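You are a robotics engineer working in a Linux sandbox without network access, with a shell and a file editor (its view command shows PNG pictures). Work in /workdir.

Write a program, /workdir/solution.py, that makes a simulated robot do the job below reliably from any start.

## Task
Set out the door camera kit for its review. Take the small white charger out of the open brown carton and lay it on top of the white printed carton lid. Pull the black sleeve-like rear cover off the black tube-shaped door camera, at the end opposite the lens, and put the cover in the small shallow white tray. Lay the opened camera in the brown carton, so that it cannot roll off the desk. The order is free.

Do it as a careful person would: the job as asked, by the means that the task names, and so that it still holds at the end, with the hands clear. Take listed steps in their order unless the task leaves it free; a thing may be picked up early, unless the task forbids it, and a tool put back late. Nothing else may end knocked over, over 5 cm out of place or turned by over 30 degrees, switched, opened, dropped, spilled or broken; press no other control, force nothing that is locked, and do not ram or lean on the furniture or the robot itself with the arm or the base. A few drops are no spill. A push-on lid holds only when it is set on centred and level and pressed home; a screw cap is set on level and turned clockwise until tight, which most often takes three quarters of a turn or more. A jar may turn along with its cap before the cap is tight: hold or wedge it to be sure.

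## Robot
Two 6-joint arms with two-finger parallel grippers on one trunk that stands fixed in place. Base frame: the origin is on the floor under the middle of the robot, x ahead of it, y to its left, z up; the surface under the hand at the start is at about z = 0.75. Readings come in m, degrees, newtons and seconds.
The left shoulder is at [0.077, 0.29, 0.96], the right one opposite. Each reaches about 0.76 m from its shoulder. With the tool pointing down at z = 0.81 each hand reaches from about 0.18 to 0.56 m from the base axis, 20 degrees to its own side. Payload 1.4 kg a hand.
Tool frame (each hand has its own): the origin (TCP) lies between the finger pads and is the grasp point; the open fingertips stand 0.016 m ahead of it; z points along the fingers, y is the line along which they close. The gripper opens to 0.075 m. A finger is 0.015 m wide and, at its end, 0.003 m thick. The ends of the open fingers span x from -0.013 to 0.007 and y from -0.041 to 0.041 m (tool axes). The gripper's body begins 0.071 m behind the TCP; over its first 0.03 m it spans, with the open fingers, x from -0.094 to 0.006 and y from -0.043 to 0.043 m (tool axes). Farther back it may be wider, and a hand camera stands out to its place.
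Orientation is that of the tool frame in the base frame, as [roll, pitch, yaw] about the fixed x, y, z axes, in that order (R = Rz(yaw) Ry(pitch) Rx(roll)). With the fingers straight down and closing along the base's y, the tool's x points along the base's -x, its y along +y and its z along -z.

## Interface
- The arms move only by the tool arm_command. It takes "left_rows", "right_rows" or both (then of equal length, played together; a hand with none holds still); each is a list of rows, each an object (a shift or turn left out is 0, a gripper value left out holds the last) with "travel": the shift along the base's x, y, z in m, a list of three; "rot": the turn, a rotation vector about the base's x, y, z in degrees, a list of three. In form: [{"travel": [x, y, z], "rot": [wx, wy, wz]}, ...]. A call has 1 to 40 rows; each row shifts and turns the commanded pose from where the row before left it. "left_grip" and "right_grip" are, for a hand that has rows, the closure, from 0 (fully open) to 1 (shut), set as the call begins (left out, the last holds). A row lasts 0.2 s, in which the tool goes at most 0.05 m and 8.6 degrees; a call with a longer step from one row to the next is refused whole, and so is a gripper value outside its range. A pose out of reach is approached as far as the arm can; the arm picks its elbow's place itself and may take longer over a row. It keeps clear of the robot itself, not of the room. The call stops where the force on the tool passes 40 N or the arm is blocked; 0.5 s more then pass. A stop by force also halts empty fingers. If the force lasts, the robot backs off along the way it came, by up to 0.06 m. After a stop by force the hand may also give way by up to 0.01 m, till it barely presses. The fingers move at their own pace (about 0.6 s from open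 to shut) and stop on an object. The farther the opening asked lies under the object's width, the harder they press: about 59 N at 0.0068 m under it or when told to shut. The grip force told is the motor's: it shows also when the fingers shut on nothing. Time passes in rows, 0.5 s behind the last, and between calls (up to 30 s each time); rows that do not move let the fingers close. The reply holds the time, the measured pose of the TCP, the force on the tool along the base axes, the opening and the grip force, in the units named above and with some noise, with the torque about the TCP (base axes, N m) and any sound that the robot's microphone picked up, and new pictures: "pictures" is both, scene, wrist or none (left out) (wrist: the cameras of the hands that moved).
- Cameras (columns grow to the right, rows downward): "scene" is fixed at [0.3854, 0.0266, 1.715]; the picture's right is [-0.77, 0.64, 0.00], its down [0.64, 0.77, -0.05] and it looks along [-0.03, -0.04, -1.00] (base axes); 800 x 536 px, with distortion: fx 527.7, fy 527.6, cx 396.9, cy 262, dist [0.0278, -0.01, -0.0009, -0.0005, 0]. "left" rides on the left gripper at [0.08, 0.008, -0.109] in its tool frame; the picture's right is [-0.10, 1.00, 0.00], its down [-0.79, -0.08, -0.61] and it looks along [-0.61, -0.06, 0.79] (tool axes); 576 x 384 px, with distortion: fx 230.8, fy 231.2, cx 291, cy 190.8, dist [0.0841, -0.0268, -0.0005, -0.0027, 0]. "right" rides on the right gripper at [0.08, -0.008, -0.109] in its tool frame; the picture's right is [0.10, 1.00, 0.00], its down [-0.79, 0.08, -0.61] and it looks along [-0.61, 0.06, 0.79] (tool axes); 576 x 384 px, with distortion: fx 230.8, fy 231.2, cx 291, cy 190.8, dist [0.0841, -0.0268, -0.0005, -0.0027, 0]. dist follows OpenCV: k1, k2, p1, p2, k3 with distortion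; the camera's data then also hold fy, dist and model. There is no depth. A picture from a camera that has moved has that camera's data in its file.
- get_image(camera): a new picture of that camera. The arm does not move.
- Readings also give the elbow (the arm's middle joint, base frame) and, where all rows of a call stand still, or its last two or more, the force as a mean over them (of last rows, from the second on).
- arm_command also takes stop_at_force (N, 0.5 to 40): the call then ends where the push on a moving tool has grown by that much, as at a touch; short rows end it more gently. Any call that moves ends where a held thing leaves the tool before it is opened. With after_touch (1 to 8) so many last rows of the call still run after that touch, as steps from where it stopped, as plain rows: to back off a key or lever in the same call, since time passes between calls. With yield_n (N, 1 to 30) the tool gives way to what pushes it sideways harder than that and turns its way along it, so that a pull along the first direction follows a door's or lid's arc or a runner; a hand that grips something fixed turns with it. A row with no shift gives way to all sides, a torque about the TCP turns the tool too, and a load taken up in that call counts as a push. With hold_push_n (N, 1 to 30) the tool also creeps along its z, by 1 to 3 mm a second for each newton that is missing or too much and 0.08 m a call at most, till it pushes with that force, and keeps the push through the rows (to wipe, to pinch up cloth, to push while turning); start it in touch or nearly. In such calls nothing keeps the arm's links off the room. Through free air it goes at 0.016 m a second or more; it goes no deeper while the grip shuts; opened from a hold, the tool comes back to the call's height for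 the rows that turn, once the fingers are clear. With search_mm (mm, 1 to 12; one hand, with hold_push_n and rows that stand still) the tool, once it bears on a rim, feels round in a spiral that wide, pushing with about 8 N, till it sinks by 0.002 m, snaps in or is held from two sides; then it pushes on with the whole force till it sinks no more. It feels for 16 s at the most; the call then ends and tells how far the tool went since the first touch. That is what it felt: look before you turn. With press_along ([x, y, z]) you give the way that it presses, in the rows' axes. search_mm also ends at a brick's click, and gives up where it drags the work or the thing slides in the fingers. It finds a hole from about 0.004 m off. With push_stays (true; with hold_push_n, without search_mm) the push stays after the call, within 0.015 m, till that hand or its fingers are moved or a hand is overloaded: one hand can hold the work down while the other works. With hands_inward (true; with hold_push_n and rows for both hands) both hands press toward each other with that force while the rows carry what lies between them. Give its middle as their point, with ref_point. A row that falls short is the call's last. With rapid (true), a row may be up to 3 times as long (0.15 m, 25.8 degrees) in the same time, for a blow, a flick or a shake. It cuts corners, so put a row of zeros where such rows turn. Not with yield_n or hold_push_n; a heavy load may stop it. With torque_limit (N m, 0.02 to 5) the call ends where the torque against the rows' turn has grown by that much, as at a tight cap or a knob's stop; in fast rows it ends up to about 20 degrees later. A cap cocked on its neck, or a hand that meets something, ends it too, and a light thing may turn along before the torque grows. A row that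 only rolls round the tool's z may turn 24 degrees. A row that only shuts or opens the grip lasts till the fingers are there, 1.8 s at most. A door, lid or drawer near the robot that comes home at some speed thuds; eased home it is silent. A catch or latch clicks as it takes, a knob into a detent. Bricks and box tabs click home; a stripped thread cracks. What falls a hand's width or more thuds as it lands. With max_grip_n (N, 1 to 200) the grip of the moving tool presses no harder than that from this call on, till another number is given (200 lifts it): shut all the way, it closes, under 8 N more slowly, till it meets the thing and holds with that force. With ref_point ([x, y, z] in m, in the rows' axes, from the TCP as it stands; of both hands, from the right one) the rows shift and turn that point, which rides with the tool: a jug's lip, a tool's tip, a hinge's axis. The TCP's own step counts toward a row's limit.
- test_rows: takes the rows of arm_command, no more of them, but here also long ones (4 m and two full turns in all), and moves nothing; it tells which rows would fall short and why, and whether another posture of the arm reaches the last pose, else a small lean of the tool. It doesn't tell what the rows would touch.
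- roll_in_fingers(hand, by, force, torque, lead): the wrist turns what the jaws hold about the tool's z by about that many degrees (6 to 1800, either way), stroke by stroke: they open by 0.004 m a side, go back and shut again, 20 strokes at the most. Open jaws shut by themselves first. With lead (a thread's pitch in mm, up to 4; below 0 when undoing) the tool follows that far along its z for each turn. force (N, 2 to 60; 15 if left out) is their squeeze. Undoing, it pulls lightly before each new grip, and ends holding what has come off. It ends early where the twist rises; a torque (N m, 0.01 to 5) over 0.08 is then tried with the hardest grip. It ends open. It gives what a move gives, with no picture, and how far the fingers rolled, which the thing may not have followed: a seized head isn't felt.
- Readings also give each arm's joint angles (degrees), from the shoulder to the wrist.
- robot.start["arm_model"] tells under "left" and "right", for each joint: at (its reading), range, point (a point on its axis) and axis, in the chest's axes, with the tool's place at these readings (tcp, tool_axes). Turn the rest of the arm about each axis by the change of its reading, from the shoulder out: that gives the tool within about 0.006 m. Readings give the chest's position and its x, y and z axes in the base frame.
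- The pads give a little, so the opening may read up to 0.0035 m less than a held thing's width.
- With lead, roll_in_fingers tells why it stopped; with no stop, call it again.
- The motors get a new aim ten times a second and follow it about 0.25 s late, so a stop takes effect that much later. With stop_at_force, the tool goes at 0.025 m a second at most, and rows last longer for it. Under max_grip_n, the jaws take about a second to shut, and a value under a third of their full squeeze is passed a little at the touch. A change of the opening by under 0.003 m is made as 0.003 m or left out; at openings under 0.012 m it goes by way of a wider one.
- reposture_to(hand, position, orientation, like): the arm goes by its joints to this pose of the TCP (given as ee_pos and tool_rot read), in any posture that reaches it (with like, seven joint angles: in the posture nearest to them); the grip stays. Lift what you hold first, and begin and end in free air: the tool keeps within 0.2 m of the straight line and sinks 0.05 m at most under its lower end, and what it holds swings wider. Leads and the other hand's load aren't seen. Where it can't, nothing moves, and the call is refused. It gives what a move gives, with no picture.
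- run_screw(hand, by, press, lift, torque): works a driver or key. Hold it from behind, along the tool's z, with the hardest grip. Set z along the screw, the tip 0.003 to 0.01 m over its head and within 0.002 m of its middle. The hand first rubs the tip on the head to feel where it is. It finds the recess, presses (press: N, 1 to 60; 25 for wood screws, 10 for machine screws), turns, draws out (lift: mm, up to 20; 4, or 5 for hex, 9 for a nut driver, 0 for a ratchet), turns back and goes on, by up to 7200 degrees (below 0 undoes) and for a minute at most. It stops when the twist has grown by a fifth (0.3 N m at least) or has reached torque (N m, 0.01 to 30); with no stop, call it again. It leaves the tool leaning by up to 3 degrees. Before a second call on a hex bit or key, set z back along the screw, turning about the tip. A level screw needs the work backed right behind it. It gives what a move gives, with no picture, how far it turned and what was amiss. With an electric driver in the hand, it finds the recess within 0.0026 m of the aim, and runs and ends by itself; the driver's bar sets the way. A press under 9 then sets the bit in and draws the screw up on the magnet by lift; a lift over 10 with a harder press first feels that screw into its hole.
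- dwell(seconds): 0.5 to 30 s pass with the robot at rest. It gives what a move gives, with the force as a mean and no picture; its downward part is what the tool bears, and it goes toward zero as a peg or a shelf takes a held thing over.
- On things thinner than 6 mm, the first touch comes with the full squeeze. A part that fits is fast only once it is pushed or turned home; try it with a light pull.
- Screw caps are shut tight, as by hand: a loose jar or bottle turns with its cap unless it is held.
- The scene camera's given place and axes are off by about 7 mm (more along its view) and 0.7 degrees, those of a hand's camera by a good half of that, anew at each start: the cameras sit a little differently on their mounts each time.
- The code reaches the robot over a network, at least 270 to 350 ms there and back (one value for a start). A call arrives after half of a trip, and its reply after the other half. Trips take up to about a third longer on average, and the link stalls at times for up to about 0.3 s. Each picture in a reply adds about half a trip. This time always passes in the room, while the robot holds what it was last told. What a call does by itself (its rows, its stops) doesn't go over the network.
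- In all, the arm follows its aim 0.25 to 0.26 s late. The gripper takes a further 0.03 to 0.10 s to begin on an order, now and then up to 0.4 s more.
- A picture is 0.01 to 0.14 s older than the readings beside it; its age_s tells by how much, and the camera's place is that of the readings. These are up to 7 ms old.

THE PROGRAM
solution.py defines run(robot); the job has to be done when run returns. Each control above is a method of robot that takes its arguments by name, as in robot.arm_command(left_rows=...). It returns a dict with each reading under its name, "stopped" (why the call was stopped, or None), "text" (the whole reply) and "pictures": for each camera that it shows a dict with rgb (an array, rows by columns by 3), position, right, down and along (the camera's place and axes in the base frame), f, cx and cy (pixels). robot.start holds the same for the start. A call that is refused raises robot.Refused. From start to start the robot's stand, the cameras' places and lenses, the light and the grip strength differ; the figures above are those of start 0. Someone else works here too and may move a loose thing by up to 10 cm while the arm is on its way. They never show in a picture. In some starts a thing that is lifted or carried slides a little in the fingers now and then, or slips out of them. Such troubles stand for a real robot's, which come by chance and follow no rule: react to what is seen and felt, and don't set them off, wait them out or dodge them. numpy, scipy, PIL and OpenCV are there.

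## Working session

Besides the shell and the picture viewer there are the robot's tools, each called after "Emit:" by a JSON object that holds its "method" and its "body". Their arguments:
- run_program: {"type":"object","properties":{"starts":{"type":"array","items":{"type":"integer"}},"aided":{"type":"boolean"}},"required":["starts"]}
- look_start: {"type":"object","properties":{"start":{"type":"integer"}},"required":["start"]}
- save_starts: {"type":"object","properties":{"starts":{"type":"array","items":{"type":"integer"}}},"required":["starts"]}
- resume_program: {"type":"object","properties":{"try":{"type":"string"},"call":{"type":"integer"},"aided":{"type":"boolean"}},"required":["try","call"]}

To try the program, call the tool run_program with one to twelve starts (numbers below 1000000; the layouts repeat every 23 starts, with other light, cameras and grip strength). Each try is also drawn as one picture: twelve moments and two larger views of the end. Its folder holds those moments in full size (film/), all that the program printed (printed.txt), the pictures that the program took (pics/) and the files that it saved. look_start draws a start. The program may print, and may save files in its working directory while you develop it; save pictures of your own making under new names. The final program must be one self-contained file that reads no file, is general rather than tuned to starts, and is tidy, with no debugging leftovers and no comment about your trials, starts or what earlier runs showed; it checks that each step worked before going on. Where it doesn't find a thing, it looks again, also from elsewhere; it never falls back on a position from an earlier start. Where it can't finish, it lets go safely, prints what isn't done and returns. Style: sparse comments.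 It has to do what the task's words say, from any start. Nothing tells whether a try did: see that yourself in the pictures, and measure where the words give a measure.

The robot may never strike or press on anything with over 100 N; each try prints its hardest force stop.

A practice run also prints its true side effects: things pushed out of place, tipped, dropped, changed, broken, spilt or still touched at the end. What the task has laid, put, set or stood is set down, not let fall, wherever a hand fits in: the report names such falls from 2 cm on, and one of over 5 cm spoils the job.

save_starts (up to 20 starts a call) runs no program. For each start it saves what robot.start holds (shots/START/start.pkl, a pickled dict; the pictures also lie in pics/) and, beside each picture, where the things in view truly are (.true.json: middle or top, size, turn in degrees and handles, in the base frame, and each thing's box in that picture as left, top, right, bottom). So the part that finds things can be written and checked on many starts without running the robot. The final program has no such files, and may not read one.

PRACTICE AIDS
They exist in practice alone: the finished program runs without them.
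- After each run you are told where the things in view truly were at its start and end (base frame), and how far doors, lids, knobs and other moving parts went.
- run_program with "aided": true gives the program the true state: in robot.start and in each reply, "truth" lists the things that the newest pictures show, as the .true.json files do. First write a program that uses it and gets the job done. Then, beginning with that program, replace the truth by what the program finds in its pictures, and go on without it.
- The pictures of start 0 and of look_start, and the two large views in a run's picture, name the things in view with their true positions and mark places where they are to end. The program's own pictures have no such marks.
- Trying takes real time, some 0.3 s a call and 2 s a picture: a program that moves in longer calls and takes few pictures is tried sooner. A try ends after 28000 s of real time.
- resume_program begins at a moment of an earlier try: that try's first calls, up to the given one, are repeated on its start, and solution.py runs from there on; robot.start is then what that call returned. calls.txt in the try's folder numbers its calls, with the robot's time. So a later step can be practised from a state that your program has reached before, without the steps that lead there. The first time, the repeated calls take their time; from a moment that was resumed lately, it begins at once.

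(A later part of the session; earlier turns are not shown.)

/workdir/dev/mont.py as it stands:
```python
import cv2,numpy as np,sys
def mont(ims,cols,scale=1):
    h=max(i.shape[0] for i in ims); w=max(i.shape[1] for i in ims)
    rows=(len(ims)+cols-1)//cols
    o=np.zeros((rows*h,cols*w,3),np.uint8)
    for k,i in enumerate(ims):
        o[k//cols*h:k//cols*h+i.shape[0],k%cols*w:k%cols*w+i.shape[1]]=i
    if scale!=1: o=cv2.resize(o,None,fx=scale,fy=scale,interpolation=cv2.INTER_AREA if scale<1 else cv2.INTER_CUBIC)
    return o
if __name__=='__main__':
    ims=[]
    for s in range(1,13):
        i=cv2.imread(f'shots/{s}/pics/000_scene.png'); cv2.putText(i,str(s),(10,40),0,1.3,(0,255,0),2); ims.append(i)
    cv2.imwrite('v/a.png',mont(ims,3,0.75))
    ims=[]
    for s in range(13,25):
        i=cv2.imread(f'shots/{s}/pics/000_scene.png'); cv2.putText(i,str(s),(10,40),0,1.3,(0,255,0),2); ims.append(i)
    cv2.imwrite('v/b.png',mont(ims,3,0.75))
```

```bash
cd /workdir && cat src/c_motion.py
```

```text
# ---------------------------------------------------------------- reach and room

JOINT_RANGE = np.array([[-148, 173], [-88, 118], [20, 175], [-88, 88], [2, 178], [-118, 118]])
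FULL_OPENING = 0.075
PAD = np.array([-0.004, 0, 0.003])
GRIPPER = block(-0.094, 0.007, 0.09, -0.1, -0.06)
HAND_CAMERA = block(0.072, 0.104, 0.045, -0.135, -0.1)
FINGER_POINTS = np.array([(x, y, z) for z in np.arange(0.016, -0.06, -0.008)
                          for back, thick in [[np.interp(-z, [-s[0] for s in FINGER], [s[k] for s in FINGER]) for k in (1, 3)]]
                          for x in np.linspace(back, 0.007, 4) for y in (0, thick)])
TOO_HARD = 30


def hold(name, pose):
    """The place by which a thing is taken: the camera by its waist or, if it stands, by the lens ring."""
    return pose([{"charger": -0.016, "cover": 0}.get(name, -0.036 if standing(pose) else -0.018), 0, 0])


class Load:
    """A thing between the fingers, which centre it and turn it square to themselves."""

    def __init__(self, name, pose, hand_pose):
        grip = hand_pose.inv * pose
        axis = max((1, 2), key=lambda k: abs(grip.R[1, k]))
        square = spin(np.cross(grip.R[:, axis] * np.sign(grip.R[1, axis]), [0, 1, 0]))
        self.name, self.source, self.grip = name, pose.p, Pose(grip.p * [1, 0, 1], square @ grip.R)
        self.width = {"charger": 0.0375 if axis == 1 else 0.0215, "cover": 0.030}.get(name, 0.030 if standing(pose) else 0.0235)

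    @property
    def points(self):
        return self.grip(POINTS[self.name])

    @property
    def tilt(self):
        """How far the fingers lean toward the thing's rear end when it is level."""
        return math.degrees(math.atan2(self.grip.R[2, 0], -self.grip.R[0, 0]))


def shoulder(hand):
    return np.array([0.06, 0.3 * SIDE[hand], 0.96])


def bearing(hand, point):
    return heading_of(point - shoulder(hand))


def reach_margin(hand, pose):
    """Degrees left to the nearest joint limit in this pose of the tool; below 0 if out of reach."""
    upper, fore = 0.264, 0.2522
    wrist = pose([-0.044, 0, -0.1663]) - shoulder(hand)
    azimuth = heading_of(wrist)
    m = turn(-azimuth) @ pose.R
    pitch = math.atan2(-m[2, 2], m[0, 2])
    out = math.hypot(wrist[0], wrist[1]) - 0.02 - 0.074 * math.cos(pitch)
    high = wrist[2] + 0.074 * math.sin(pitch)
    c = (out * out + high * high - upper ** 2 - fore ** 2) / (2 * upper * fore)
    if abs(c) >= 1:
        return -20 - 100 * (abs(c) - 1)
    bend = math.acos(c)
    lift = math.atan2(out, high) - math.atan2(fore * math.sin(bend), upper + fore * math.cos(bend))
    q = np.degrees([0, lift, bend, pitch - lift - bend, math.asin(np.clip(m[1, 2], -1, 1)),
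                    math.atan2(m[1, 0], m[1, 1])]) + [-SIDE[hand] * azimuth, 0, 13.8, 76.2, 90, 0]
    return min((q - JOINT_RANGE[:, 0]).min(), (JOINT_RANGE[:, 1] - q).min())


def within_reach(hand, pose):
    """The pose, drawn in toward the shoulder where that brings it within reach."""
    inward = -turn(bearing(hand, pose.p))[:, 0]
    return next((pose + d * inward for d in np.arange(0, 0.1, 0.005) if reach_margin(hand, pose + d * inward) > 3), pose)


def hand_points(opening):
    return np.vstack([(FINGER_POINTS + [0, opening / 2, 0]) * [1, side, 1] for side in (-1, 1)] + [GRIPPER, HAND_CAMERA])


def obstacles(world, box=None):
    """Upright slabs (pose, half sizes, top) for the known things; the box to be reached into is hollow."""
    slabs = []
    for name, pose in world.items():
        frame = Pose(pose.p, turn(pose.heading))
        points = frame.inv(pose(POINTS[name]))
        low, high = points.min(0), points.max(0)
        middle, (x, y, _), top = Pose(frame((low + high) / 2), frame.R), (high - low) / 2, pose.p[2] + high[2]
        if name == box != "lid":
            for side in (-1, 1):
                slabs.append((middle * Pose([side * (x + 0.008), 0, 0]), (0.01, y), top))
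                slabs.append((middle * Pose([0, side * (y + 0.008), 0]), (x, 0.01), top))
        else:
            slabs.append((middle, (x, y), top))
    return slabs


def gaps(points, slabs):
    least = np.ones(len(points))
    for frame, half, top in slabs:
        beyond = np.c_[np.abs((points - frame.p) @ frame.R[:, :2]) - half, points[:, 2] - top]
        least = np.minimum(least, np.linalg.norm(np.maximum(beyond, 0), axis=1) + np.minimum(beyond.max(1), 0))
    return least


def strain(hand, pose, opening, slabs):
    """What speaks against a pose of the tool: joints near their limits, the hand near other things."""
    margin = min(reach_margin(hand, pose), reach_margin(hand, pose + 0.04 * UP))
    if margin < 0:
        return math.inf
    local = hand_points(opening)
    points = pose(local)
    room = np.minimum(gaps(points, slabs), points[:, 2] - DESK)
    lacking = (0.15 * np.linalg.norm(local, axis=1) - room).max()
    return (max(0, 22 - margin) / 8) ** 2 + (max(0, lacking) / 0.004) ** 2 + np.clip(-room.min() / 0.001, 0, 5)


def cheapest(options, further_cost):
    """The best of (cost, option) pairs, with a further cost that is reckoned only where it matters."""
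    best = (TOO_HARD, None)
    for cost, option in sorted(options, key=lambda o: o[0]):
        if cost >= best[0]:
            break
        best = min(best, (cost + further_cost(option), option), key=lambda o: o[0])
    return best


def viewpoint(hand, point, heading):
    """A pose from which the hand's camera sees a place on the desk well clear of the fingers."""
    options = []
    for tilt, roll in itertools.product(range(10, 50, 5), range(-20, 21, 5)):
        R = tool(heading, tilt, roll)
        pose = Pose([point[0], point[1], DESK + 0.02] - R @ [0.015, 0, 0.135], R)
        options.append(((tilt / 20) ** 2 + (roll / 12) ** 2 + (max(0, 16 - reach_margin(hand, pose)) / 6) ** 2, pose))
    return min(options, key=lambda o: o[0])[1]


def can_pull(hand, load):
    return hand == "left" and load.name == "camera" and 15 < load.tilt < 48


def set_down(hand, load, world, box, spot, heading, span):
    """Cost and pose of the tool for laying a load on a spot, its heading within a span of the given one."""
    floor, options = floor_of(box, world), []
    slabs = obstacles(world, box)
    sides = [slab for slab in slabs if slab[2] > floor + 0.001]
    fair_lean = 6 if box == "carton" else 12 if "camera" in load.name else 24
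    for swing, tilt, roll in itertools.product(range(-180, 180, 15), range(-12, 61, 4), (0, -8, 8, -16, 16, -26, 26)):
        if abs(wrap(heading + swing - bearing(hand, spot))) < 115:
            R = tool(heading + swing, tilt, roll)
            axis = R @ load.grip.R[:, 0]
            lean = math.degrees(math.asin(min(1, abs(axis[2])))) / fair_lean
            off = abs(wrap(heading_of(axis) - heading))
            off = off if load.name == "camera" else min(off, 180 - off)
            options.append((lean ** 2 + (off / span) ** 2 + (roll / (12 if load.name == "charger" else 20)) ** 2, R))

    def placed(R):
        # A leaning thing tips back from its lower end when it is let go.
        axis, lengthwise = R @ load.grip.R[:, 0], POINTS[load.name][:, 0]
        thing = resting(load.name, spot - 0.022 * axis[2] * axis, R @ load.grip.R, floor)
        return thing * Pose([-(lengthwise.min() + lengthwise.max()) / 2, 0, 0]) * load.grip.inv

    def further_cost(R):
        pose = placed(R)
        cost = strain(hand, pose, load.width + 0.01, slabs)
        return cost if cost > TOO_HARD else cost + (max(0, 0.008 - gaps(pose(load.points), sides).min()) / 0.003) ** 2

    cost, R = cheapest(options, further_cost)
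    if R is None:
        return cost, None
    pose = placed(R)
    return cost, pose + (floor - pose(load.points)[:, 2].min()) * UP


def set_down_in_goal(hand, load, world):
    box = GOALS[load.name]
    span = {"carton": 15, "tray": 40, "lid": 100}[box]
    return set_down(hand, load, world, box, world[box].p, world[box].heading, span)


def set_down_on_desk(hand, load, world):
    """Lays a load on the bare desk between the boxes, turned for the hand that takes it next."""
    corners = np.array([load.source, *(world[box].p for box in BOXES if box in world)])
    shares = np.array(list(itertools.product(range(6), repeat=len(corners)))[1:])
    spots = np.unique(np.round(shares @ corners / shares.sum(1, keepdims=True) / 0.025) * [0.025, 0.025, 0], axis=0) + DESK * UP
    reach = np.max([np.linalg.norm(spots - shoulder(each), axis=1) for each in HANDS], 0)
    crowding = np.maximum(0, 0.075 - gaps(spots, obstacles(world)))
    taker = "right" if load.name == "cover" else "left"
    for spot in spots[np.argsort(reach + 4 * crowding)[:25]]:
        _, pose = set_down(hand, load, world, None, spot, bearing(taker, spot), 50)
        if pose:
            return pose
    return None


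def choose_grasp(hand, name, world):
    """Cost and (pose of the tool, opening) of the best grasp, with an eye to where the thing goes next."""
    pose, others = world[name], {other: at for other, at in world.items() if other != name}
    slabs = obstacles(others, box_under(pose.p, world))
    floor = pose(POINTS[name])[:, 2].min()
    if name == "charger":
        headings = heading_of(min(pose.R.T[1:], key=lambda axis: abs(axis[2]))) + np.array([-90, 90])
    else:
        headings = np.arange(0, 360, 30) if standing(pose) else pose.heading + np.array([0, 180])
    options = []
    for heading, tilt, roll, room in itertools.product(headings, range(-10, 51, 5), (0, -6, 6, -13, 13, -22, 22), (0.03, 0.018)):
        if abs(wrap(heading - bearing(hand, pose.p))) < 120:
            R = tool(heading, tilt, roll)
            grasp = Pose(hold(name, pose) - R @ PAD, R)
            opening = Load(name, pose, grasp).width + room
            rise = max(0, floor + 0.004 - grasp(hand_points(opening)[:-16])[:, 2].min())
            wish = (tilt - (-5 if standing(pose) else 30)) / 9 if "camera" in name else tilt / 30
            cost = wish ** 2 + (rise / 0.006) ** 2 + (roll / (8 if name == "charger" else 18)) ** 2 + 3 * (room < 0.03)
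            cost += strain(hand, grasp + rise * UP, opening, slabs)
            options.append((cost, (grasp + rise * UP, opening)))
    onward = {}

    def further_cost(option):
        load = Load(name, pose, option[0])
        key = round(load.tilt)
        if key not in onward:
            if can_pull(hand, load):
                load.name, others_left = "opened camera", {box: others[box] for box in BOXES}
            else:
                others_left = others
            onward[key] = set_down_in_goal(hand, load, others_left)[0] if load.name in GOALS else TOO_HARD
        return min(onward[key], 15)

    return cheapest(options, further_cost)


# ---------------------------------------------------------------- the arms

CARRYING_HEIGHT = DESK + 0.085
PASSING_HEIGHT = DESK + 0.12


class Arms:
    def __init__(self, robot):
        self.robot, self.reading = robot, robot.start
        self.aim = {hand: self.pose(hand) for hand in HANDS}
        self.held = {}
        self.mount_error = {hand: self.calibrate(hand) for hand in HANDS}

    def pose(self, hand):
        R = Rotation.from_euler("xyz", self.reading[hand + "_tool_rot"], degrees=True).as_matrix()
        return Pose(self.reading[hand + "_ee_pos"], R)

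    def opening(self, hand):
        return self.reading[hand + "_opening"]

    def calibrate(self, hand):
        """How far from their given place the hand's camera sees the fingertips."""
        pose, view = self.pose(hand), View(self.reading["pictures"][hand])
        share, seen = fit(view, fingertips(self.opening(hand)), pose, [0.006] * 3 + [0.01] * 3, 0.012)
        return pose.inv(seen.p) if share > 0.5 else np.zeros(3)

    def view(self, camera):
        if camera == "scene":
            return View(self.robot.get_image(camera="scene")["pictures"]["scene"])
        self.play({camera: [self.aim[camera]]}, pictures="wrist")
        pose = self.pose(camera)
        view = View(self.reading["pictures"][camera], -pose.R @ self.mount_error[camera])
        for part in [*fingers(self.opening(camera)), GRIPPER * [1, 1.5, 1]]:
            view.hide(pose(part))
        if camera in self.held:
            load = self.held[camera]
            view.hide(pose(load.grip(np.vstack(SHAPES[load.name]))), 5)
        return view

    def play(self, paths, **options):
        """Runs lists of poses, one row each, and checks that nothing was met or lost."""
        count = max(map(len, paths.values()))
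        for first in range(0, count, 40):
            rows = {hand + "_rows": [] for hand in paths}
            for (hand, path), k in itertools.product(paths.items(), range(first, min(count, first + 40))):
                pose, before = path[min(k, len(path) - 1)], self.aim[hand]
                rows[hand + "_rows"].append({"travel": (pose.p - before.p).tolist(),
                                             "rot": angle_between(pose.R, before.R).tolist()})
                self.aim[hand] = pose
            try:
                self.reading = self.robot.arm_command(**rows, **options)
                stopped = self.reading["stopped"]
            except self.robot.Refused as refusal:
                stopped = str(refusal)
            short = [hand for hand in paths if stopped or f"{hand} hand out of reach" in self.reading["text"]]
            self.aim.update({hand: self.pose(hand) for hand in short})
            lost = [hand for hand in self.held if self.opening(hand) < 0.012]
            if lost:
                raise Retry(" and ".join(f"the {self.held.pop(hand).name} slipped out" for hand in lost))
            if stopped:
                raise Retry(f"the arm was stopped: {stopped}")
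            if short:
                return

    @staticmethod
    def line(start, goal, step=0.015):
        twist = angle_between(goal.R, start.R)
        count = max(1, math.ceil(norm(goal.p - start.p) / step), math.ceil(norm(twist) / 8.2))
        return [Pose(start.p + t * (goal.p - start.p), spin(np.radians(t * twist)) @ start.R)
                for t in np.arange(1, count + 1) / count]

    def raised(self, hand, pose):
        points, height = hand_points(self.opening(hand)), PASSING_HEIGHT
        if hand in self.held:
            points, height = np.vstack([points, self.held[hand].points]), CARRYING_HEIGHT
        return pose + max(0, height - pose(points)[:, 2].min()) * UP

    def route(self, hand, goal):
        """Up, across and down, turning the tool the way round that the wrist allows."""
        def angles(pose):
            h, roll, dip = Rotation.from_matrix(pose.R * [-1, 1, -1]).as_euler("ZXY", degrees=True)
            return np.array([bearing(hand, pose.p) + wrap(h - bearing(hand, pose.p)), -dip, roll])

        start = self.aim[hand]
        a, b = angles(start), angles(goal)
        count = max(1, math.ceil(norm(goal.p - start.p) / 0.03), math.ceil(np.abs(b - a).sum() / 8))
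        across_top = [within_reach(hand, self.raised(hand, Pose(start.p + t * (goal.p - start.p), tool(*(a + t * (b - a))))))
                      for t in np.linspace(0, 1, count + 1)]
        path = self.line(start, across_top[0])
        for pose in [*across_top, across_top[-1]]:
            path += self.line(path[-1], pose, 0.04)
        return path + self.line(path[-1], within_reach(hand, goal))

    def travel(self, hand, goal, opening=None):
        options = {} if opening is None else {hand + "_grip": max(0, 1 - opening / FULL_OPENING)}
        for _ in range(2):
            path = self.route(hand, goal)
            self.play({hand: path}, **options)
            if norm(self.pose(hand).p - path[-1].p) < 0.025:
                return
            self.aim[hand] = self.pose(hand)
        raise Retry(f"the {hand} hand did not get where it was sent")

    def shift(self, hand, by, step=0.015):
        self.play({hand: self.line(self.aim[hand], self.aim[hand] + by, step)})

    def settle(self, hand, goal, tries=1):
        """Corrects the aim until the soft joints have brought the tool to the goal; returns what is left."""
        for _ in range(tries):
            now, aim = self.pose(hand), self.aim[hand]
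            if norm(goal.p - now.p) < 0.002 and norm(angle_between(goal.R, now.R)) < 2 or norm(aim.p - now.p) > 0.035:
                break
            self.play({hand: self.line(aim, Pose(aim.p + goal.p - now.p, goal.R @ now.R.T @ aim.R), 0.008)})
        return norm(goal.p - self.pose(hand).p)

    def sink(self, hand, goal):
        """Lowers open fingers to a goal; tells whether nothing was in their way."""
        self.settle(hand, goal + 0.01 * UP)
        return self.settle(hand, goal) < 0.014 and self.settle(hand, goal, tries=2) < 0.008

    def jaws(self, hand, opening):
        self.play({hand: [self.aim[hand]] * 3}, **{hand + "_grip": max(0, 1 - opening / FULL_OPENING)})

    def grip(self, hand, load):
        """Shuts the fingers, and keeps them shut only on something as wide as the load."""
        before = self.opening(hand)
        self.jaws(hand, 0)
        width = self.opening(hand)
        if abs(width - load.width) > 0.0032:
            self.jaws(hand, before)
            raise Retry(f"the fingers shut to {width * 1000:.0f} mm, which is not the {load.name}")
        self.held[hand] = load

    def release(self, hand):
        self.jaws(hand, self.held.pop(hand).width + 0.012)

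    def stand_by(self, *hands):
        """Takes empty hands out of the scene camera's way, and loaded ones back over the desk."""
        paths = {}
        for hand in hands or HANDS:
            if hand in self.held:
                goal = Pose([0.40, -0.25 if hand == "right" else 0.06, 0.86], tool(-40 * SIDE[hand], 35))
            else:
                goal = Pose([0.24, 0.50 * SIDE[hand], 0.98], tool(45 * SIDE[hand], 10))
            if norm(self.pose(hand).p - goal.p) > 0.035:
                paths[hand] = self.route(hand, goal)
        if paths:
            self.play(paths)
```

```bash
cd /workdir && cat src/d_job.py
```

```text
# ---------------------------------------------------------------- the job

MIDDLE = np.array([0.5, 0.0, DESK])
LOOKOUTS = [np.array([x, y, DESK]) for x, y in ((0.45, 0), (0.55, 0.2), (0.6, -0.15), (0.33, -0.18), (0.35, 0.18), (0.45, -0.35))]
PULLING_POSE = Pose([0.46, -0.06, 0.85], turn(-100, 18, -14))
NEEDS = {"charger": ("lid",), "camera": ("carton", "tray"), "opened camera": ("carton",), "cover": ("tray",)}


class Job:
    def __init__(self, robot):
        self.arms = Arms(robot)
        self.world = {}
        self.things = ["charger", "camera"]
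        self.tries = dict.fromkeys(NEEDS, 0)
        self.ruled_out = {name: [] for name in SHAPES}
        self.seen_in = {}
        self.bare_lid = None

    def undone(self):
        return [name for name in self.things
                if name not in self.world or box_under(self.world[name].p, self.world) != GOALS.get(name, "")]

    # ---- looking

    def note(self, name, pose):
        """Takes down a new place; what lies in a box has gone along with it."""
        if name in BOXES and name in self.world:
            old = self.world[name]
            if name != "lid" and abs(wrap(pose.heading - old.heading)) > 90:
                pose = Pose(pose.p, turn(180) @ pose.R)
            for thing in self.things:
                if thing in self.world and within(self.world[thing].p, name, old):
                    self.world[thing] = pose * old.inv * self.world[thing]
        self.world[name] = pose

    def find(self, view, name, centre, radius):
        """Looks where a thing was last, then farther round a centre."""
        world, pose = self.world, None
        taken = [] if name in BOXES else [world[other].p for other in self.things if other != name and other in world]
        if name in world:
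            pose = search(view, name, world, world[name].p, NEARBY, self.ruled_out[name] + taken)
        if not pose and name == "charger" and self.bare_lid and self.seen_in.get("lid") is view:
            pose = lying_on_lid(view, world["lid"], self.bare_lid)
        pose = pose or search(view, name, world, centre, radius, self.ruled_out[name] + taken)
        self.seen_in[name] = pose and view
        return pose

    def inspect(self, hand, name, centre, heading=None):
        """Looks for a thing from above with a hand's camera, again if it has moved; tells whether it is found."""
        self.arms.stand_by(OTHER[hand])
        for _ in range(3):
            self.arms.travel(hand, viewpoint(hand, centre, bearing(hand, centre) if heading is None else heading))
            view, wrist = self.arms.view(hand), Pose(self.arms.pose(hand).p)
            boxes = [box for box in BOXES if box != name and box in self.world
                     and gaps(centre[None], obstacles({box: self.world[box]})) < 0.06]
            for each in [*boxes, name]:
                pose = self.find(view, each, centre, 0.15)
                if pose and each in BOXES:
                    # Boxes stand level, so their seeming lean is that of the soft wrist.
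                    level = wrist * Pose([0, 0, 0], turn(pose.heading) @ pose.R.T) * wrist.inv
                    view.camera, pose = level * view.camera, level * pose
                if pose:
                    self.note(each, pose)
            if not pose or norm((pose.p - centre)[:2]) < 0.04:
                return bool(pose)
            centre = pose.p
        return False

    def confirm(self, hand, name, heading=None):
        place = self.world[name].p
        if not self.inspect(hand, name, place, heading):
            self.ruled_out[name].append(place)
            del self.world[name]
            raise Retry(f"the {name} is not where it was thought to be")

    def survey(self, names):
        """Finds things with the scene camera, and those that it misses with the hands' cameras."""
        self.arms.stand_by()
        view = self.arms.view("scene")
        for name in names:
            pose = self.find(view, name, MIDDLE, 0.45)
            if pose:
                self.note(name, pose)
            elif not self.hunt(name):
                print(f"The {name} is nowhere to be seen.")
                self.world.pop(name, None)
                self.ruled_out[name].clear()
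            if pose and name == "lid" and not self.bare_lid:
                self.bare_lid = lid_top(view, pose)

    def hunt(self, name):
        hands = [hand for hand in HANDS if hand not in self.arms.held] or HANDS
        spots = [self.world[name].p, *LOOKOUTS] if name in self.world else LOOKOUTS
        return any(self.inspect(min(hands, key=lambda hand: norm(spot - shoulder(hand))), name, spot) for spot in spots)

    def follow(self, hand, name, grasp, radius):
        """Looks at the thing about to be taken, and moves the grasp along with it."""
        old, box = self.world[name], box_under(self.world[name].p, self.world)
        new = track(self.arms.view(hand), name, edges(name, box, self.world.get(box)), old, radius)
        if not new or not alike(new, old, 0.05, 12):
            raise Retry(f"the {name} does not lie under the hand as expected")
        self.world[name] = new
        return Pose(hold(name, new), turn(angle_between(new.R, old.R)[2])) * (grasp - hold(name, old))

    # ---- handling

    def plan_grasp(self, name):
        """Looks at a thing from several sides until two looks agree; returns the hand, its pose and its opening."""
        for swing in (0, 40, -40):
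            choices = {hand: choose_grasp(hand, name, self.world) for hand in HANDS}
            hand, known = min(HANDS, key=lambda hand: choices[hand][0]), self.world[name]
            _, choice = choices[hand]
            self.confirm(hand, name, facing(choice[0]) if choice and not swing else bearing(hand, known.p) + swing)
            _, choice = choose_grasp(hand, name, self.world)
            if choice and (swing < 0 or alike(known, self.world[name], 0.04, 20)):
                return hand, *choice
        raise Retry(f"the hands cannot get at the {name}")

    def pick(self, name):
        arms = self.arms
        hand, grasp, opening = self.plan_grasp(name)
        arms.travel(hand, grasp + 0.055 * UP, opening)
        for height, radius in ((0.055, 0.035), (0.022, 0.012)):
            arms.settle(hand, grasp + height * UP)
            grasp = self.follow(hand, name, grasp, radius)
        if not arms.sink(hand, grasp):
            arms.play({hand: arms.line(arms.aim[hand], grasp + 0.022 * UP)})
            arms.jaws(hand, Load(name, self.world[name], grasp).width + 0.007)
            if not arms.sink(hand, grasp):
                raise Retry(f"the fingers did not get round the {name}")
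        arms.grip(hand, Load(name, self.world[name], Pose(arms.pose(hand).p, grasp.R)))
        del self.world[name]

    def take_cover(self):
        """Holds the camera out and grips its cover from behind; returns the cover's pose."""
        arms, camera = self.arms, self.arms.held["left"]
        arms.travel("left", PULLING_POSE * camera.grip.inv)
        arms.settle("left", PULLING_POSE * camera.grip.inv)
        cover = arms.pose("left") * camera.grip * Pose([COVER_AT, 0, 0])
        grip, back = Pose([0.009, 0, -0.002], tool(180, 98 - camera.tilt)), cover.R[:, 0]
        arms.travel("right", cover * grip + 0.055 * back, 0.064)
        try:
            for gap, radius in ((0.055, 0.064), (0.025, 0.02)):
                arms.settle("right", cover * grip + gap * back)
                seen = track(arms.view("right"), "cover", rear_end, cover, radius)
                if not seen:
                    raise Retry("the cover is not in sight")
                cover = cover + seen([0.018, 0, 0]) - cover([0.018, 0, 0])
            arms.settle("right", cover * grip + 0.01 * back)
            arms.settle("right", cover * grip, tries=2)
            arms.grip("right", Load("cover", cover, arms.pose("right")))
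        except Retry:
            arms.shift("right", 0.06 * back)
            raise
        return cover

    def pull_cover(self):
        arms, held, camera = self.arms, self.arms.held, self.arms.held["left"]
        cover = self.take_cover()
        back, before = cover.R[:, 0], arms.pose("right").p - arms.pose("left").p
        try:
            arms.shift("right", 0.085 * back, 0.005)
        except Retry as trouble:
            print(f"While pulling, {trouble}.")
        drawn = (arms.pose("right").p - arms.pose("left").p - before) @ back
        if "pop" in arms.reading.get("heard", "") or len(held) == 2 and drawn > 0.03:
            camera.name = "opened camera"
            self.things[1:] = ["opened camera", "cover"]
            return
        if list(held) == ["right"]:
            held["right"].name, held["right"].grip = "camera", held["right"].grip * Pose([-COVER_AT, 0, 0])
        else:
            held.pop("right", None)
            arms.jaws("right", 0.064)
            arms.shift("right", 0.06 * back)
        raise Retry("the cover did not come off")

    def hover(self, hand, pose):
        self.arms.stand_by(OTHER[hand])
        self.arms.travel(hand, pose + 0.055 * UP)
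        self.arms.settle(hand, pose + 0.055 * UP)

    def line_up(self, hand, box):
        """Brings a load over its box; returns the tool's pose for laying it, or None if this hand cannot."""
        load = self.arms.held[hand]
        _, pose = set_down_in_goal(hand, load, self.world)
        for _ in range(2):
            self.confirm(hand, box, pose and facing(pose))
            _, pose = set_down_in_goal(hand, load, self.world)
            if not pose:
                break
            self.hover(hand, pose)
            seen = track(self.arms.view(hand), box, edges(box), self.world[box], 0.03)
            if seen:
                return pose + seen.p - self.world[box].p
        return pose

    def lay(self, hand, pose):
        """Lowers a load until it bears, and lets go."""
        arms, load = self.arms, self.arms.held[hand]
        for height in (0.055, 0.025, 0.01, -0.003, -0.009, -0.015):
            arms.settle(hand, pose + height * UP)
            above = arms.pose(hand).p[2] - pose.p[2]
            if height < 0 and above > height + 0.003:
                break
        if above > 0.02:
            raise Retry(f"the {load.name} did not come down")
        arms.release(hand)
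        thing = pose * load.grip
        self.world[load.name] = resting(load.name, thing.p, turn(thing.heading), pose(load.points)[:, 2].min())

    def put_down(self, hand, box):
        """Lays a load in a box, or on the desk where this hand cannot, and sees that it lies there."""
        load, pose = self.arms.held[hand], None
        if box and box not in self.world:
            self.survey([box])
        if box in self.world:
            pose = self.line_up(hand, box)
        if not pose:
            pose = set_down_on_desk(hand, load, self.world)
            if not pose:
                raise Retry(f"there is no room for the {load.name}")
            self.tries[load.name] += 2
            self.hover(hand, pose)
        self.lay(hand, pose)
        self.confirm(hand, load.name, facing(pose))

    def step(self):
        """Does what the desk calls for next; tells whether there was anything to do."""
        if self.arms.held:
            hand = min(self.arms.held)
            load = self.arms.held[hand]
            if can_pull(hand, load):
                self.pull_cover()
            else:
                self.put_down(hand, GOALS.get(load.name))
            return True
        self.survey([*BOXES, *self.things])
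        names = [name for name in self.undone() if self.tries[name] < 12]
        if not names:
            return False
        name = min(names, key=lambda name: self.tries[name] // 3)
        missing = [each for each in (name, *NEEDS[name]) if each not in self.world]
        self.tries[name] += 3 if missing else 1
        if missing:
            raise Retry(f"the {missing[0]} was not found")
        self.pick(name)
        return True

    def finish(self):
        """Sets down whatever is still held, clears the hands and tells what is not done."""
        for hand in HANDS * 3:
            if hand in self.arms.held:
                with contextlib.suppress(Retry):
                    self.put_down(hand, None)
        with contextlib.suppress(Retry):
            self.arms.stand_by()
        for name in self.undone():
            print("Not done:", f"the {name} is not in or on the {GOALS[name]}." if name in GOALS else "the camera is not opened.")


def run(robot):
    job = Job(robot)
    for _ in range(60):
        try:
            if not job.step():
                break
        except Retry as trouble:
            print(f"Looking again: {trouble}.")
    job.finish()
```

```bash
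cd /workdir && ls; ls -d runs/* 2>/dev/null | head -50; ls tries 2>/dev/null | head; cat dev/scores.py; cat dev/spy.py; cat dev/ttone2.py
```

```text
build.sh
dev
inj.sh
pics
runs
shots
solution.py
src
start0
v
runs/003_start0
runs/004_start0
runs/005_start1
runs/006_start10
runs/006_start12
runs/006_start19
runs/006_start2
runs/006_start24
runs/006_start3
runs/006_start4
runs/006_start5
runs/006_start6
runs/006_start7
runs/007_start0
runs/007_start1
runs/008_start1
runs/008_start11
runs/008_start13
runs/008_start2
runs/008_start3
runs/008_start7
runs/008_start8
runs/008_start9
runs/009_start101
runs/009_start2345
runs/009_start314159
runs/009_start40417
runs/009_start500009
runs/009_start650123
runs/009_start77777
runs/009_start999331
runs/010_start0
runs/011_start0
runs/012_start14
runs/012_start15
runs/012_start16
runs/012_start3
runs/013_start15
runs/013_start17
runs/013_start18
runs/013_start20
runs/013_start21
runs/013_start22
runs/014_start15
runs/015_start15
runs/016_start15
runs/017_start23
runs/017_start25
runs/017_start26
runs/017_start27
from vis import *
import sys,glob,pickle
res={}
for run in sorted(sum([glob.glob('runs/'+g) for g in sys.argv[1:]],[])):
    try: log=pickle.load(open(run+'/log.pkl','rb'))
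    except Exception: continue
    TT={}
    for k,l in enumerate(log):
        r=l['r']; T={t['name']:t for t in r.get('truth',[])}; 
        if 'parts tray' in T: TT={'parts tray':T['parts tray']}
        T={**TT,**T}; w=true_world(T)
        if 'door camera' in T and 'camera' not in w: w['camera']=w['opened camera']=Pose(T['door camera']['centre'])
        for n in l['notes']:
            if n['kind'] not in('fit','track') or n['pose'] is None: continue
            nm=n.get('name') or ('cover' if 'pull' in l['tag'] else GOALS[l['tag'].split('/')[0][9:]] if 'line_up' in l['tag'] else l['tag'].split('/')[0].split(':')[-1])
            if nm not in w: continue
            e=norm((n['pose'][0]-w[nm].p)[:2]); sc='scene' in r['pictures']
            ok=e<0.027 and (nm not in BOXES or abs(wrap(2*(Pose(*n['pose']).heading-w[nm].heading)))<16)
            res.setdefault((n['kind'],nm+('*' if 'pull' in l['tag'] else ''),'S' if sc else 'H'),[[],[]])[ok].append((round(n['score'],2),run[5:8]+'_'+run.split('start')[1]+':'+str(k)))
for k,(f,t) in sorted(res.items()):
    t=sorted(t); f=sorted(f)[::-1]
    print(k,len(t),'true low',' '.join(f'{a}({b})' for a,b in t[:4]),'med',t[len(t)//2][0] if t else '','|| false',' '.join(f'{a}({b})' for a,b in f[:3]))


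# ======== dev logging
import pickle, inspect as _inspect, time as _time, traceback as _tb
LOG = []
def _tag():
    out = []
    for f in _inspect.stack(0)[2:]:
        if f.function in ('pick','put_down','pull_cover','lay','survey','hunt','inspect','follow','confirm','take_cover','stand_by','grip','line_up','sink','plan_grasp','release','settle','travel','shift','view','finish'):
            L = f.frame.f_locals
            out.append(f.function + (':' + L['name'] if f.function in ('pick','inspect','hunt') else ':' + L['load'].name if f.function=='put_down' and 'load' in L else ''))
    return '/'.join(out[::-1])
class Spy:
    def __init__(s, robot):
        s.r = robot; s.start = robot.start; s.Refused = robot.Refused
        LOG.append(dict(tag='start', call='start', kw={}, r=dict(robot.start), notes=[]))
    def __getattr__(s, k):
        def f(**kw):
            r = getattr(s.r, k)(**kw)
            r2 = {a: b for a, b in r.items() if a != 'text'}
            r2['heard'] = r.get('heard','') + ' '.join(l[:150] for l in r['text'].split('\n') if ' hand ' in l[:12])
            LOG.append(dict(tag=_tag(), call=k, kw={a: b for a, b in kw.items() if 'rows' not in a}, r=r2, notes=[], aim={h: (JOB[0].arms.aim[h].p, JOB[0].arms.aim[h].R) for h in HANDS}))
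            return {a: b for a, b in r.items() if a != 'truth'}
        return f
JOB = []
_ji = Job.__init__
def _init(self, robot): JOB.append(self); _ji(self, robot)
Job.__init__ = _init
def _p(p): return None if p is None else (p.p, p.R)
_bf = best_fit
def best_fit(view, name, world, rough, spread):
    q, p = _bf(view, name, world, rough, spread)
    LOG[-1]['notes'].append(dict(kind='fit', name=name, score=q, pose=_p(p), cam=_p(view.camera), world={k: _p(v) for k, v in world.items()})); return q, p
_tr = track
def track(view, name, model, pose, radius):
    global fit
    f0 = fit; rec = []
    def f(*a): r = f0(*a); rec.append(r); return r
    fit = f
    try: p = _tr(view, name, model, pose, radius)
    finally: fit = f0
    q, b = max(rec, key=lambda r: r[0])
    pts = model(b, view.camera.p, 0.003)[0]
    LOG[-1]['notes'].append(dict(kind='track', name=name, score=q, pose=_p(b), prior=_p(pose), cam=_p(view.camera), pts=pts)); return p
_ll = lying_on_lid
def lying_on_lid(view, pose, bare):
    p = _ll(view, pose, bare); LOG[-1]['notes'].append(dict(kind='onlid', score=float(p is not None), pose=_p(p), lid=_p(pose), cam=_p(view.camera))); return p
_run = run
_print = print
def print(*a):
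    _print(f'[{len(LOG)-1}]', *a); LOG[-1]['notes'].append(dict(kind='print', text=' '.join(map(str, a))))
def run(robot):
    t = _time.process_time()
    try: _run(Spy(robot))
    except Exception: _print(_tb.format_exc()[-900:])
    _print(f'calls {len(LOG)} cpu {_time.process_time()-t:.0f}')
    pickle.dump(LOG, open('log.pkl', 'wb'))
from vis import *
import sys,glob,pickle
def P(t): return None if t is None else Pose(*t)
def tone(view,name,pose,box,world):
    def painted(parts):
        mask=np.zeros(view.pixels.shape[:2],np.uint8)
        for part in parts: cv2.fillConvexPoly(mask,cv2.convexHull(np.round(view.project(part)*8).astype(np.int32)),1,shift=3)
        return mask
    shape=painted(map(pose,SHAPES[name]))
    shown=(view.pixels[...,3]>0)&(painted([world[box](rim('carton',.002,.05,.005)[0])])>0 if box=='carton' else True)
    gap=cv2.distanceTransform(1-shape,cv2.DIST_L2,3)*view.pixel_size(pose.p)
    inner,outer=(np.log(view.pixels[part&shown,:3]) for part in (gap==0,(gap>.002)&(gap<.014)))
    if min(len(inner),len(outer))<20: return None
    return [np.median(outer[:,0])-np.median(inner[:,0]),np.median(inner[:,0])-np.median(inner[:,2]),overlap(view,name,pose,box,world)]
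res={}
for run in sorted(sum([glob.glob('runs/'+g) for g in sys.argv[1:]],[])):
    try: log=pickle.load(open(run+'/log.pkl','rb'))
    except Exception: continue
    T={}
    for k,l in enumerate(log):
        now={t['name']:t for t in l['r'].get('truth',[])}; w0=true_world(now)
        if 'door camera' in now: w0['camera']=w0['opened camera']=Pose(now['door camera']['centre'])
        for n in l['notes']:
            if n['kind']=='fit' and n['name']!='carton' and n['pose'] is not None and 'world' in n:
                c=list(l['r']['pictures'])[0]; w={a:P(b) for a,b in n['world'].items()}; p=P(n['pose']); nm=n['name']
                b=None if nm in BOXES else box_under(p.p,w)
                ok=norm((p.p-w0[nm].p)[:2])<.022 if nm in w0 else (b=='tray' or nm=='tray')
                if not ok and n['score']<.5 or nm=='charger' and b=='lid': continue
                v=View(l['r']['pictures'][c]); v.camera=P(n['cam']); t=tone(v,nm,p,b,w)
                if t: res.setdefault((bool(ok),nm,str(b),'S' if c=='scene' else 'H'),[]).append(t+[n['score']])
                if run.endswith('021_start39') and k in (78,80,82) and nm=='cover': print(k,np.round(t,2))
print('darker, red-blue, overlap, score')
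for k,v in sorted(res.items()): print(k,len(v),'min',np.round(np.min(v,0),2),'med',np.round(np.median(v,0),2),'max',np.round(np.max(v,0),2))
```

```bash
cd /workdir && export OMP_NUM_THREADS=1 && python3 dev/scores.py '01[2-9]*' '02*' && python3 dev/ttone2.py '01[2-9]*' '02*'
```

```text
('fit', 'camera', 'H') 48 true low 0.56(013_15:82) 0.59(013_15:78) 0.6(013_15:78) 0.63(013_15:74) med 0.82 || false 0.66(019_35:43) 0.65(013_15:76) 0.64(019_32:31)
('fit', 'camera', 'S') 66 true low 0.41(013_15:72) 0.69(015_15:40) 0.71(015_15:27) 0.74(015_15:64) med 0.82 || false 0.84(018_29:2) 0.59(013_15:68) 0.5(018_29:27)
('fit', 'carton', 'H') 113 true low 0.53(019_33:4) 0.58(019_33:68) 0.59(019_32:55) 0.6(021_38:4) med 0.75 || false 0.75(018_30:4) 0.59(019_34:71) 0.57(015_15:277)
('fit', 'carton', 'S') 154 true low 0.62(019_35:8) 0.7(013_21:2) 0.7(021_39:2) 0.7(021_39:2) med 0.83 || false 0.45(019_34:15)
('fit', 'charger', 'H') 28 true low 0.81(012_15:4) 0.96(018_31:18) 0.97(012_15:19) 0.98(012_14:4) med 1.05 || false 0.79(015_15:195) 0.79(015_15:195) 0.79(015_15:193)
('fit', 'charger', 'S') 56 true low 0.77(018_31:16) 0.9(012_15:17) 0.94(017_25:2) 0.94(019_35:2) med 0.98 || false 0.8(015_15:184) 0.8(015_15:184) 0.8(015_15:175)
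('fit', 'cover', 'H') 38 true low 0.5(021_39:82) 0.58(021_39:78) 0.75(015_15:156) 0.81(015_15:250) med 0.89 || false 0.7(021_39:99) 0.7(021_39:140) 0.69(021_39:114)
('fit', 'cover', 'S') 5 true low 0.75(018_30:58) 0.88(018_31:70) 0.91(018_28:54) 0.97(018_28:60) med 0.91 || false 
('fit', 'lid', 'H') 74 true low 0.35(013_15:74) 0.43(015_15:235) 0.45(015_15:205) 0.45(015_15:258) med 0.99 || false 1.0(017_26:27) 1.0(012_3:24) 0.96(017_26:16)
('fit', 'lid', 'S') 154 true low 0.88(019_33:2) 0.89(021_39:110) 0.89(021_39:121) 0.89(021_39:125) med 0.97 || false 
('fit', 'opened camera', 'H') 75 true low 0.72(015_15:250) 0.73(013_17:63) 0.73(015_15:273) 0.74(013_15:122) med 0.79 || false 0.68(015_15:177) 0.66(015_15:277) 0.66(015_15:222)
('fit', 'opened camera', 'S') 69 true low 0.65(018_30:58) 0.65(020_36:65) 0.67(018_28:66) 0.69(018_30:89) med 0.78 || false 0.81(018_28:60) 0.75(018_28:54) 0.68(015_15:171)
('fit', 'tray', 'H') 56 true low 0.57(019_32:72) 0.78(019_32:86) 0.79(015_15:227) 0.79(019_33:84) med 0.92 || false 0.85(017_26:77) 0.84(017_26:66) 0.79(012_3:67)
('fit', 'tray', 'S') 180 true low 0.71(020_37:105) 0.71(020_37:129) 0.71(020_37:154) 0.71(020_37:181) med 0.91 || false 
('track', 'camera', 'H') 76 true low 0.65(013_15:32) 0.65(021_38:32) 0.66(013_15:34) 0.66(019_35:48) med 0.73 || false 0.55(013_15:85) 0.47(013_15:87)
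('track', 'carton', 'H') 22 true low 0.65(017_25:55) 0.69(021_38:58) 0.7(015_15:117) 0.71(013_20:56) med 0.77 || false 0.59(019_34:76) 0.37(019_33:66)
('track', 'charger', 'H') 52 true low 0.64(012_15:9) 0.67(012_15:7) 0.88(012_15:22) 0.89(012_15:24) med 0.98 || false 0.65(015_15:163) 0.57(019_34:9) 0.57(015_15:165)
('track', 'cover', 'H') 8 true low 0.84(018_30:63) 0.87(018_30:65) 0.92(018_28:71) 0.95(018_28:73) med 0.96 || false 0.67(021_39:204) 0.65(021_39:189) 0.64(021_39:173)
('track', 'cover*', 'H') 56 true low 0.77(019_33:56) 0.78(017_23:43) 0.78(018_31:56) 0.78(021_39:46) med 0.85 || false 
('track', 'lid', 'H') 24 true low 0.83(012_16:18) 0.84(021_39:17) 0.85(013_17:18) 0.85(013_18:17) med 0.88 || false 0.3(019_35:24) 0.27(019_33:19)
('track', 'opened camera', 'H') 44 true low 0.65(020_37:219) 0.66(020_37:159) 0.66(020_37:186) 0.66(020_37:246) med 0.72 || false 0.55(018_28:58) 0.44(015_15:189)
('track', 'tray', 'H') 27 true low 0.87(012_14:69) 0.87(019_32:77) 0.88(020_37:43) 0.88(021_38:71) med 0.93 || false 
78 [ 0.73 -0.09  0.44]
78 [ 1.44 -0.    0.66]
80 [1.17 0.05 0.53]
80 [ 1.12 -0.32  0.76]
82 [ 1.12 -0.37 -0.5 ]
82 [1.41 0.   0.52]
darker, red-blue, overlap, score
(False, 'camera', 'None', 'H') 11 min [0.52 0.02 0.41 0.54] med [0.78 0.07 0.71 0.65] max [1.16 0.16 0.85 0.84]
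(False, 'camera', 'None', 'S') 1 min [1.22 0.08 0.72 0.59] med [1.22 0.08 0.72 0.59] max [1.22 0.08 0.72 0.59]
(False, 'camera', 'lid', 'S') 2 min [ 0.36 -0.28  0.18  0.5 ] med [ 0.77 -0.21  0.51  0.67] max [ 1.17 -0.14  0.84  0.84]
(False, 'charger', 'None', 'H') 3 min [ 0.32 -0.04 -0.5   0.54] med [ 0.67 -0.02 -0.5   0.59] max [ 0.73  0.07 -0.5   0.59]
(False, 'charger', 'None', 'S') 4 min [-0.42 -0.2   0.63  0.58] med [-0.23 -0.2   0.64  0.59] max [-0.23 -0.15  0.65  0.59]
(False, 'charger', 'carton', 'H') 7 min [-0.24  0.07 -0.5   0.72] med [-0.24  0.08 -0.5   0.79] max [ 0.03  0.28 -0.5   0.79]
(False, 'charger', 'carton', 'S') 13 min [-0.2  -0.06 -0.5   0.69] med [-0.18 -0.05 -0.5   0.78] max [-0.15 -0.04 -0.5   0.8 ]
(False, 'cover', 'None', 'H') 34 min [ 0.43 -0.35  0.46  0.51] med [1.14 0.1  0.62 0.64] max [1.44 0.26 0.66 0.7 ]
(False, 'cover', 'None', 'S') 21 min [ 0.54 -0.32  0.48  0.57] med [0.84 0.26 0.65 0.62] max [1.   0.27 0.78 0.91]
(False, 'cover', 'carton', 'S') 1 min [0.11 0.21 0.58 0.63] med [0.11 0.21 0.58 0.63] max [0.11 0.21 0.58 0.63]
(False, 'cover', 'tray', 'H') 2 min [ 0.73 -0.31  0.44  0.58] med [ 0.95 -0.2   0.62  0.72] max [ 1.17 -0.09  0.79  0.86]
(False, 'lid', 'None', 'H') 10 min [-0.73 -0.09  0.79  0.53] med [-0.6  -0.09  0.96  0.96] max [-0.46 -0.02  0.97  1.01]
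(False, 'opened camera', 'None', 'H') 8 min [-0.   0.1 -0.5  0.5] med [1.24 0.24 0.62 0.59] max [1.41 0.31 0.7  0.68]
(False, 'opened camera', 'None', 'S') 4 min [1.3  0.03 0.67 0.62] med [1.33 0.03 0.73 0.65] max [1.35 0.06 0.75 0.66]
(False, 'opened camera', 'carton', 'H') 1 min [0.2  0.32 0.55 0.66] med [0.2  0.32 0.55 0.66] max [0.2  0.32 0.55 0.66]
(False, 'opened camera', 'carton', 'S') 1 min [0.18 0.26 0.45 0.52] med [0.18 0.26 0.45 0.52] max [0.18 0.26 0.45 0.52]
(False, 'opened camera', 'lid', 'H') 4 min [ 0.45 -0.25  0.2   0.53] med [ 0.86 -0.24  0.35  0.53] max [ 0.88 -0.19  0.35  0.54]
(False, 'opened camera', 'lid', 'S') 3 min [ 1.03 -0.25  0.61  0.68] med [ 1.04 -0.24  0.66  0.75] max [ 1.18 -0.23  0.66  0.81]
(False, 'opened camera', 'tray', 'H') 1 min [ 1.17 -0.15  0.67  0.55] med [ 1.17 -0.15  0.67  0.55] max [ 1.17 -0.15  0.67  0.55]
(False, 'tray', 'None', 'H') 4 min [-0.12 -0.21  0.58  0.76] med [-0.01 -0.06  0.77  0.81] max [ 0.09 -0.04  0.83  0.85]
(True, 'camera', 'None', 'H') 43 min [ 0.59 -0.14  0.5   0.59] med [0.67 0.03 0.75 0.82] max [0.99 0.1  0.9  0.87]
(True, 'camera', 'None', 'S') 65 min [ 0.55 -0.11  0.65  0.69] med [ 0.65 -0.02  0.84  0.82] max [0.8  0.14 0.89 0.92]
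(True, 'charger', 'None', 'H') 1 min [-0.54 -0.07  0.9   0.96] med [-0.54 -0.07  0.9   0.96] max [-0.54 -0.07  0.9   0.96]
(True, 'charger', 'None', 'S') 1 min [-0.46 -0.09  0.58  0.77] med [-0.46 -0.09  0.58  0.77] max [-0.46 -0.09  0.58  0.77]
(True, 'charger', 'carton', 'H') 27 min [-1.63 -0.17  0.86  0.81] med [-1.55 -0.01  1.    1.05] max [-1.23  0.06  1.    1.05]
(True, 'charger', 'carton', 'S') 55 min [-1.42 -0.12  0.85  0.9 ] med [-1.16 -0.01  0.95  0.98] max [-1.05  0.21  0.99  1.02]
(True, 'cover', 'None', 'H') 4 min [0.67 0.05 0.78 0.95] med [1.09 0.13 0.86 0.98] max [1.14 0.23 0.9  1.01]
(True, 'cover', 'None', 'S') 5 min [ 0.46 -0.19  0.66  0.75] med [ 0.46 -0.01  0.92  0.91] max [1.07 0.21 0.93 0.97]
(True, 'cover', 'tray', 'H') 32 min [ 0.04 -0.37 -0.5   0.5 ] med [ 1.13 -0.22  0.8   0.88] max [1.25 0.25 0.89 0.94]
(True, 'cover', 'tray', 'S') 58 min [ 0.79 -0.35  0.53  0.71] med [ 0.99 -0.23  0.7   0.82] max [1.16 0.02 0.81 0.92]
(True, 'lid', 'None', 'H') 74 min [-0.79 -0.89 -0.5   0.27] med [-0.54 -0.07  0.95  0.99] max [0.89 0.07 0.99 1.02]
(True, 'lid', 'None', 'S') 154 min [-0.75 -0.19  0.92  0.88] med [-0.53 -0.08  0.95  0.97] max [-0.35  0.07  0.97  1.03]
(True, 'opened camera', 'None', 'H') 49 min [ 0.91 -0.01  0.65  0.77] med [1.05 0.07 0.75 0.79] max [1.11 0.12 0.81 0.86]
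(True, 'opened camera', 'None', 'S') 26 min [0.76 0.05 0.66 0.65] med [1.01 0.09 0.71 0.78] max [1.09 0.16 0.78 0.82]
(True, 'opened camera', 'carton', 'H') 26 min [-0.27 -0.09  0.05  0.72] med [-0.03  0.12  0.76  0.77] max [0.11 0.32 0.86 0.85]
(True, 'opened camera', 'carton', 'S') 43 min [-0.17  0.01  0.66  0.65] med [0.   0.13 0.78 0.77] max [0.2  0.31 0.85 0.89]
(True, 'tray', 'None', 'H') 56 min [-0.14 -0.19  0.39  0.57] med [-0.03 -0.08  0.79  0.92] max [0.45 0.21 0.98 1.04]
(True, 'tray', 'None', 'S') 182 min [-0.17 -0.2   0.54  0.71] med [ 0.08 -0.09  0.79  0.91] max [0.37 0.01 0.99 1.02]
```

```bash
cd /workdir && python3 dev/lv.py 021_start39 70 100 | cut -c1-220; cat dev/sub.py
```

```text
78 pd:cover/confirm/inspect:cover/view  |tray 0.86 d[-6 -5 -1] h0 |cover 0.58 d[-24 -12  1] h95 |cover 0.67 d[ 86 -110 -15] h-8  
80 pd:cover/confirm/inspect:cover/view  |cover 0.59 d[ 47 -120 -17] h-43 |cover 0.90 d[ 0 0 -8] h-1  
82 pd:cover/confirm/inspect:cover/view  |tray 0.87 d[-5 -7 0] h0 |cover 0.50 d[ 2 -3 -6] h-1 |cover 0.52 d[ 89 -110 -16] h-16 !!Looking again: the cover is not where it was thought to be.  
84 survey/view  |carton 0.75 d[9 0 0] h-0 |lid 0.89 d[11 6 0] h-1 |tray 0.74 [ 0.6   -0.057  0.75 ] |charge 0.00 |onlid 1.00 d[21 7 0] h178 |opened 0.78 [0.572 0.168 0.769] |cover 0.61 [ 0.266 -0.433  0.768]  
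86 pick:cover/plan_grasp/confirm/inspect:cover/view  |cover 0.57 [ 0.245 -0.44   0.777] |cover 0.57 [ 0.244 -0.44   0.777]  
88 pick:cover/plan_grasp/confirm/inspect:cover/view  |cover 0.61 [ 0.242 -0.45   0.779] |cover 0.61 [ 0.242 -0.45   0.779]  
91 pick:cover/follow/view  |cover 0.54 [ 0.256 -0.445  0.755] !!Looking again: the cover does not lie under the hand as expected.  
93 survey/view  |carton 0.75 d[9 0 0] h-0 |lid 0.89 d[11 6 0] h-1 |tray 0.74 [ 0.6   -0.057  0.75 ] |charge 0.00 |onlid 1.00 d[21 7 0] h178 |opened 0.76 [0.58  0.175 0.769] |cover 0.67 [ 0.269 -0.433  0.765]  
95 pick:cover/plan_grasp/confirm/inspect:cover/view  |cover 0.65 [ 0.249 -0.437  0.777] |cover 0.34 [ 0.256 -0.451  0.75 ] !!Looking again: the cover is not where it was thought to be.  
97 survey/view  |carton 0.75 d[9 0 0] h-0 |lid 0.89 d[11 6 0] h-1 |tray 0.74 [ 0.6   -0.057  0.75 ] |charge 0.00 |onlid 1.00 d[21 7 0] h178 |opened 0.77 [0.572 0.168 0.769] |cover 0.57 [ 0.628 -0.175  0.765]  
99 pick:cover/plan_grasp/confirm/inspect:cover/view  |cover 0.64 d[ 40 -121 -15] h3 |cover 0.70 d[ 42 -118 -21] h-3  
def sub(f,*pairs):
    s=open(f).read()
    for a,b in pairs:
        assert s.count(a)==1,(f,a,s.count(a))
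        s=s.replace(a,b)
    open(f,'w').write(s)
```

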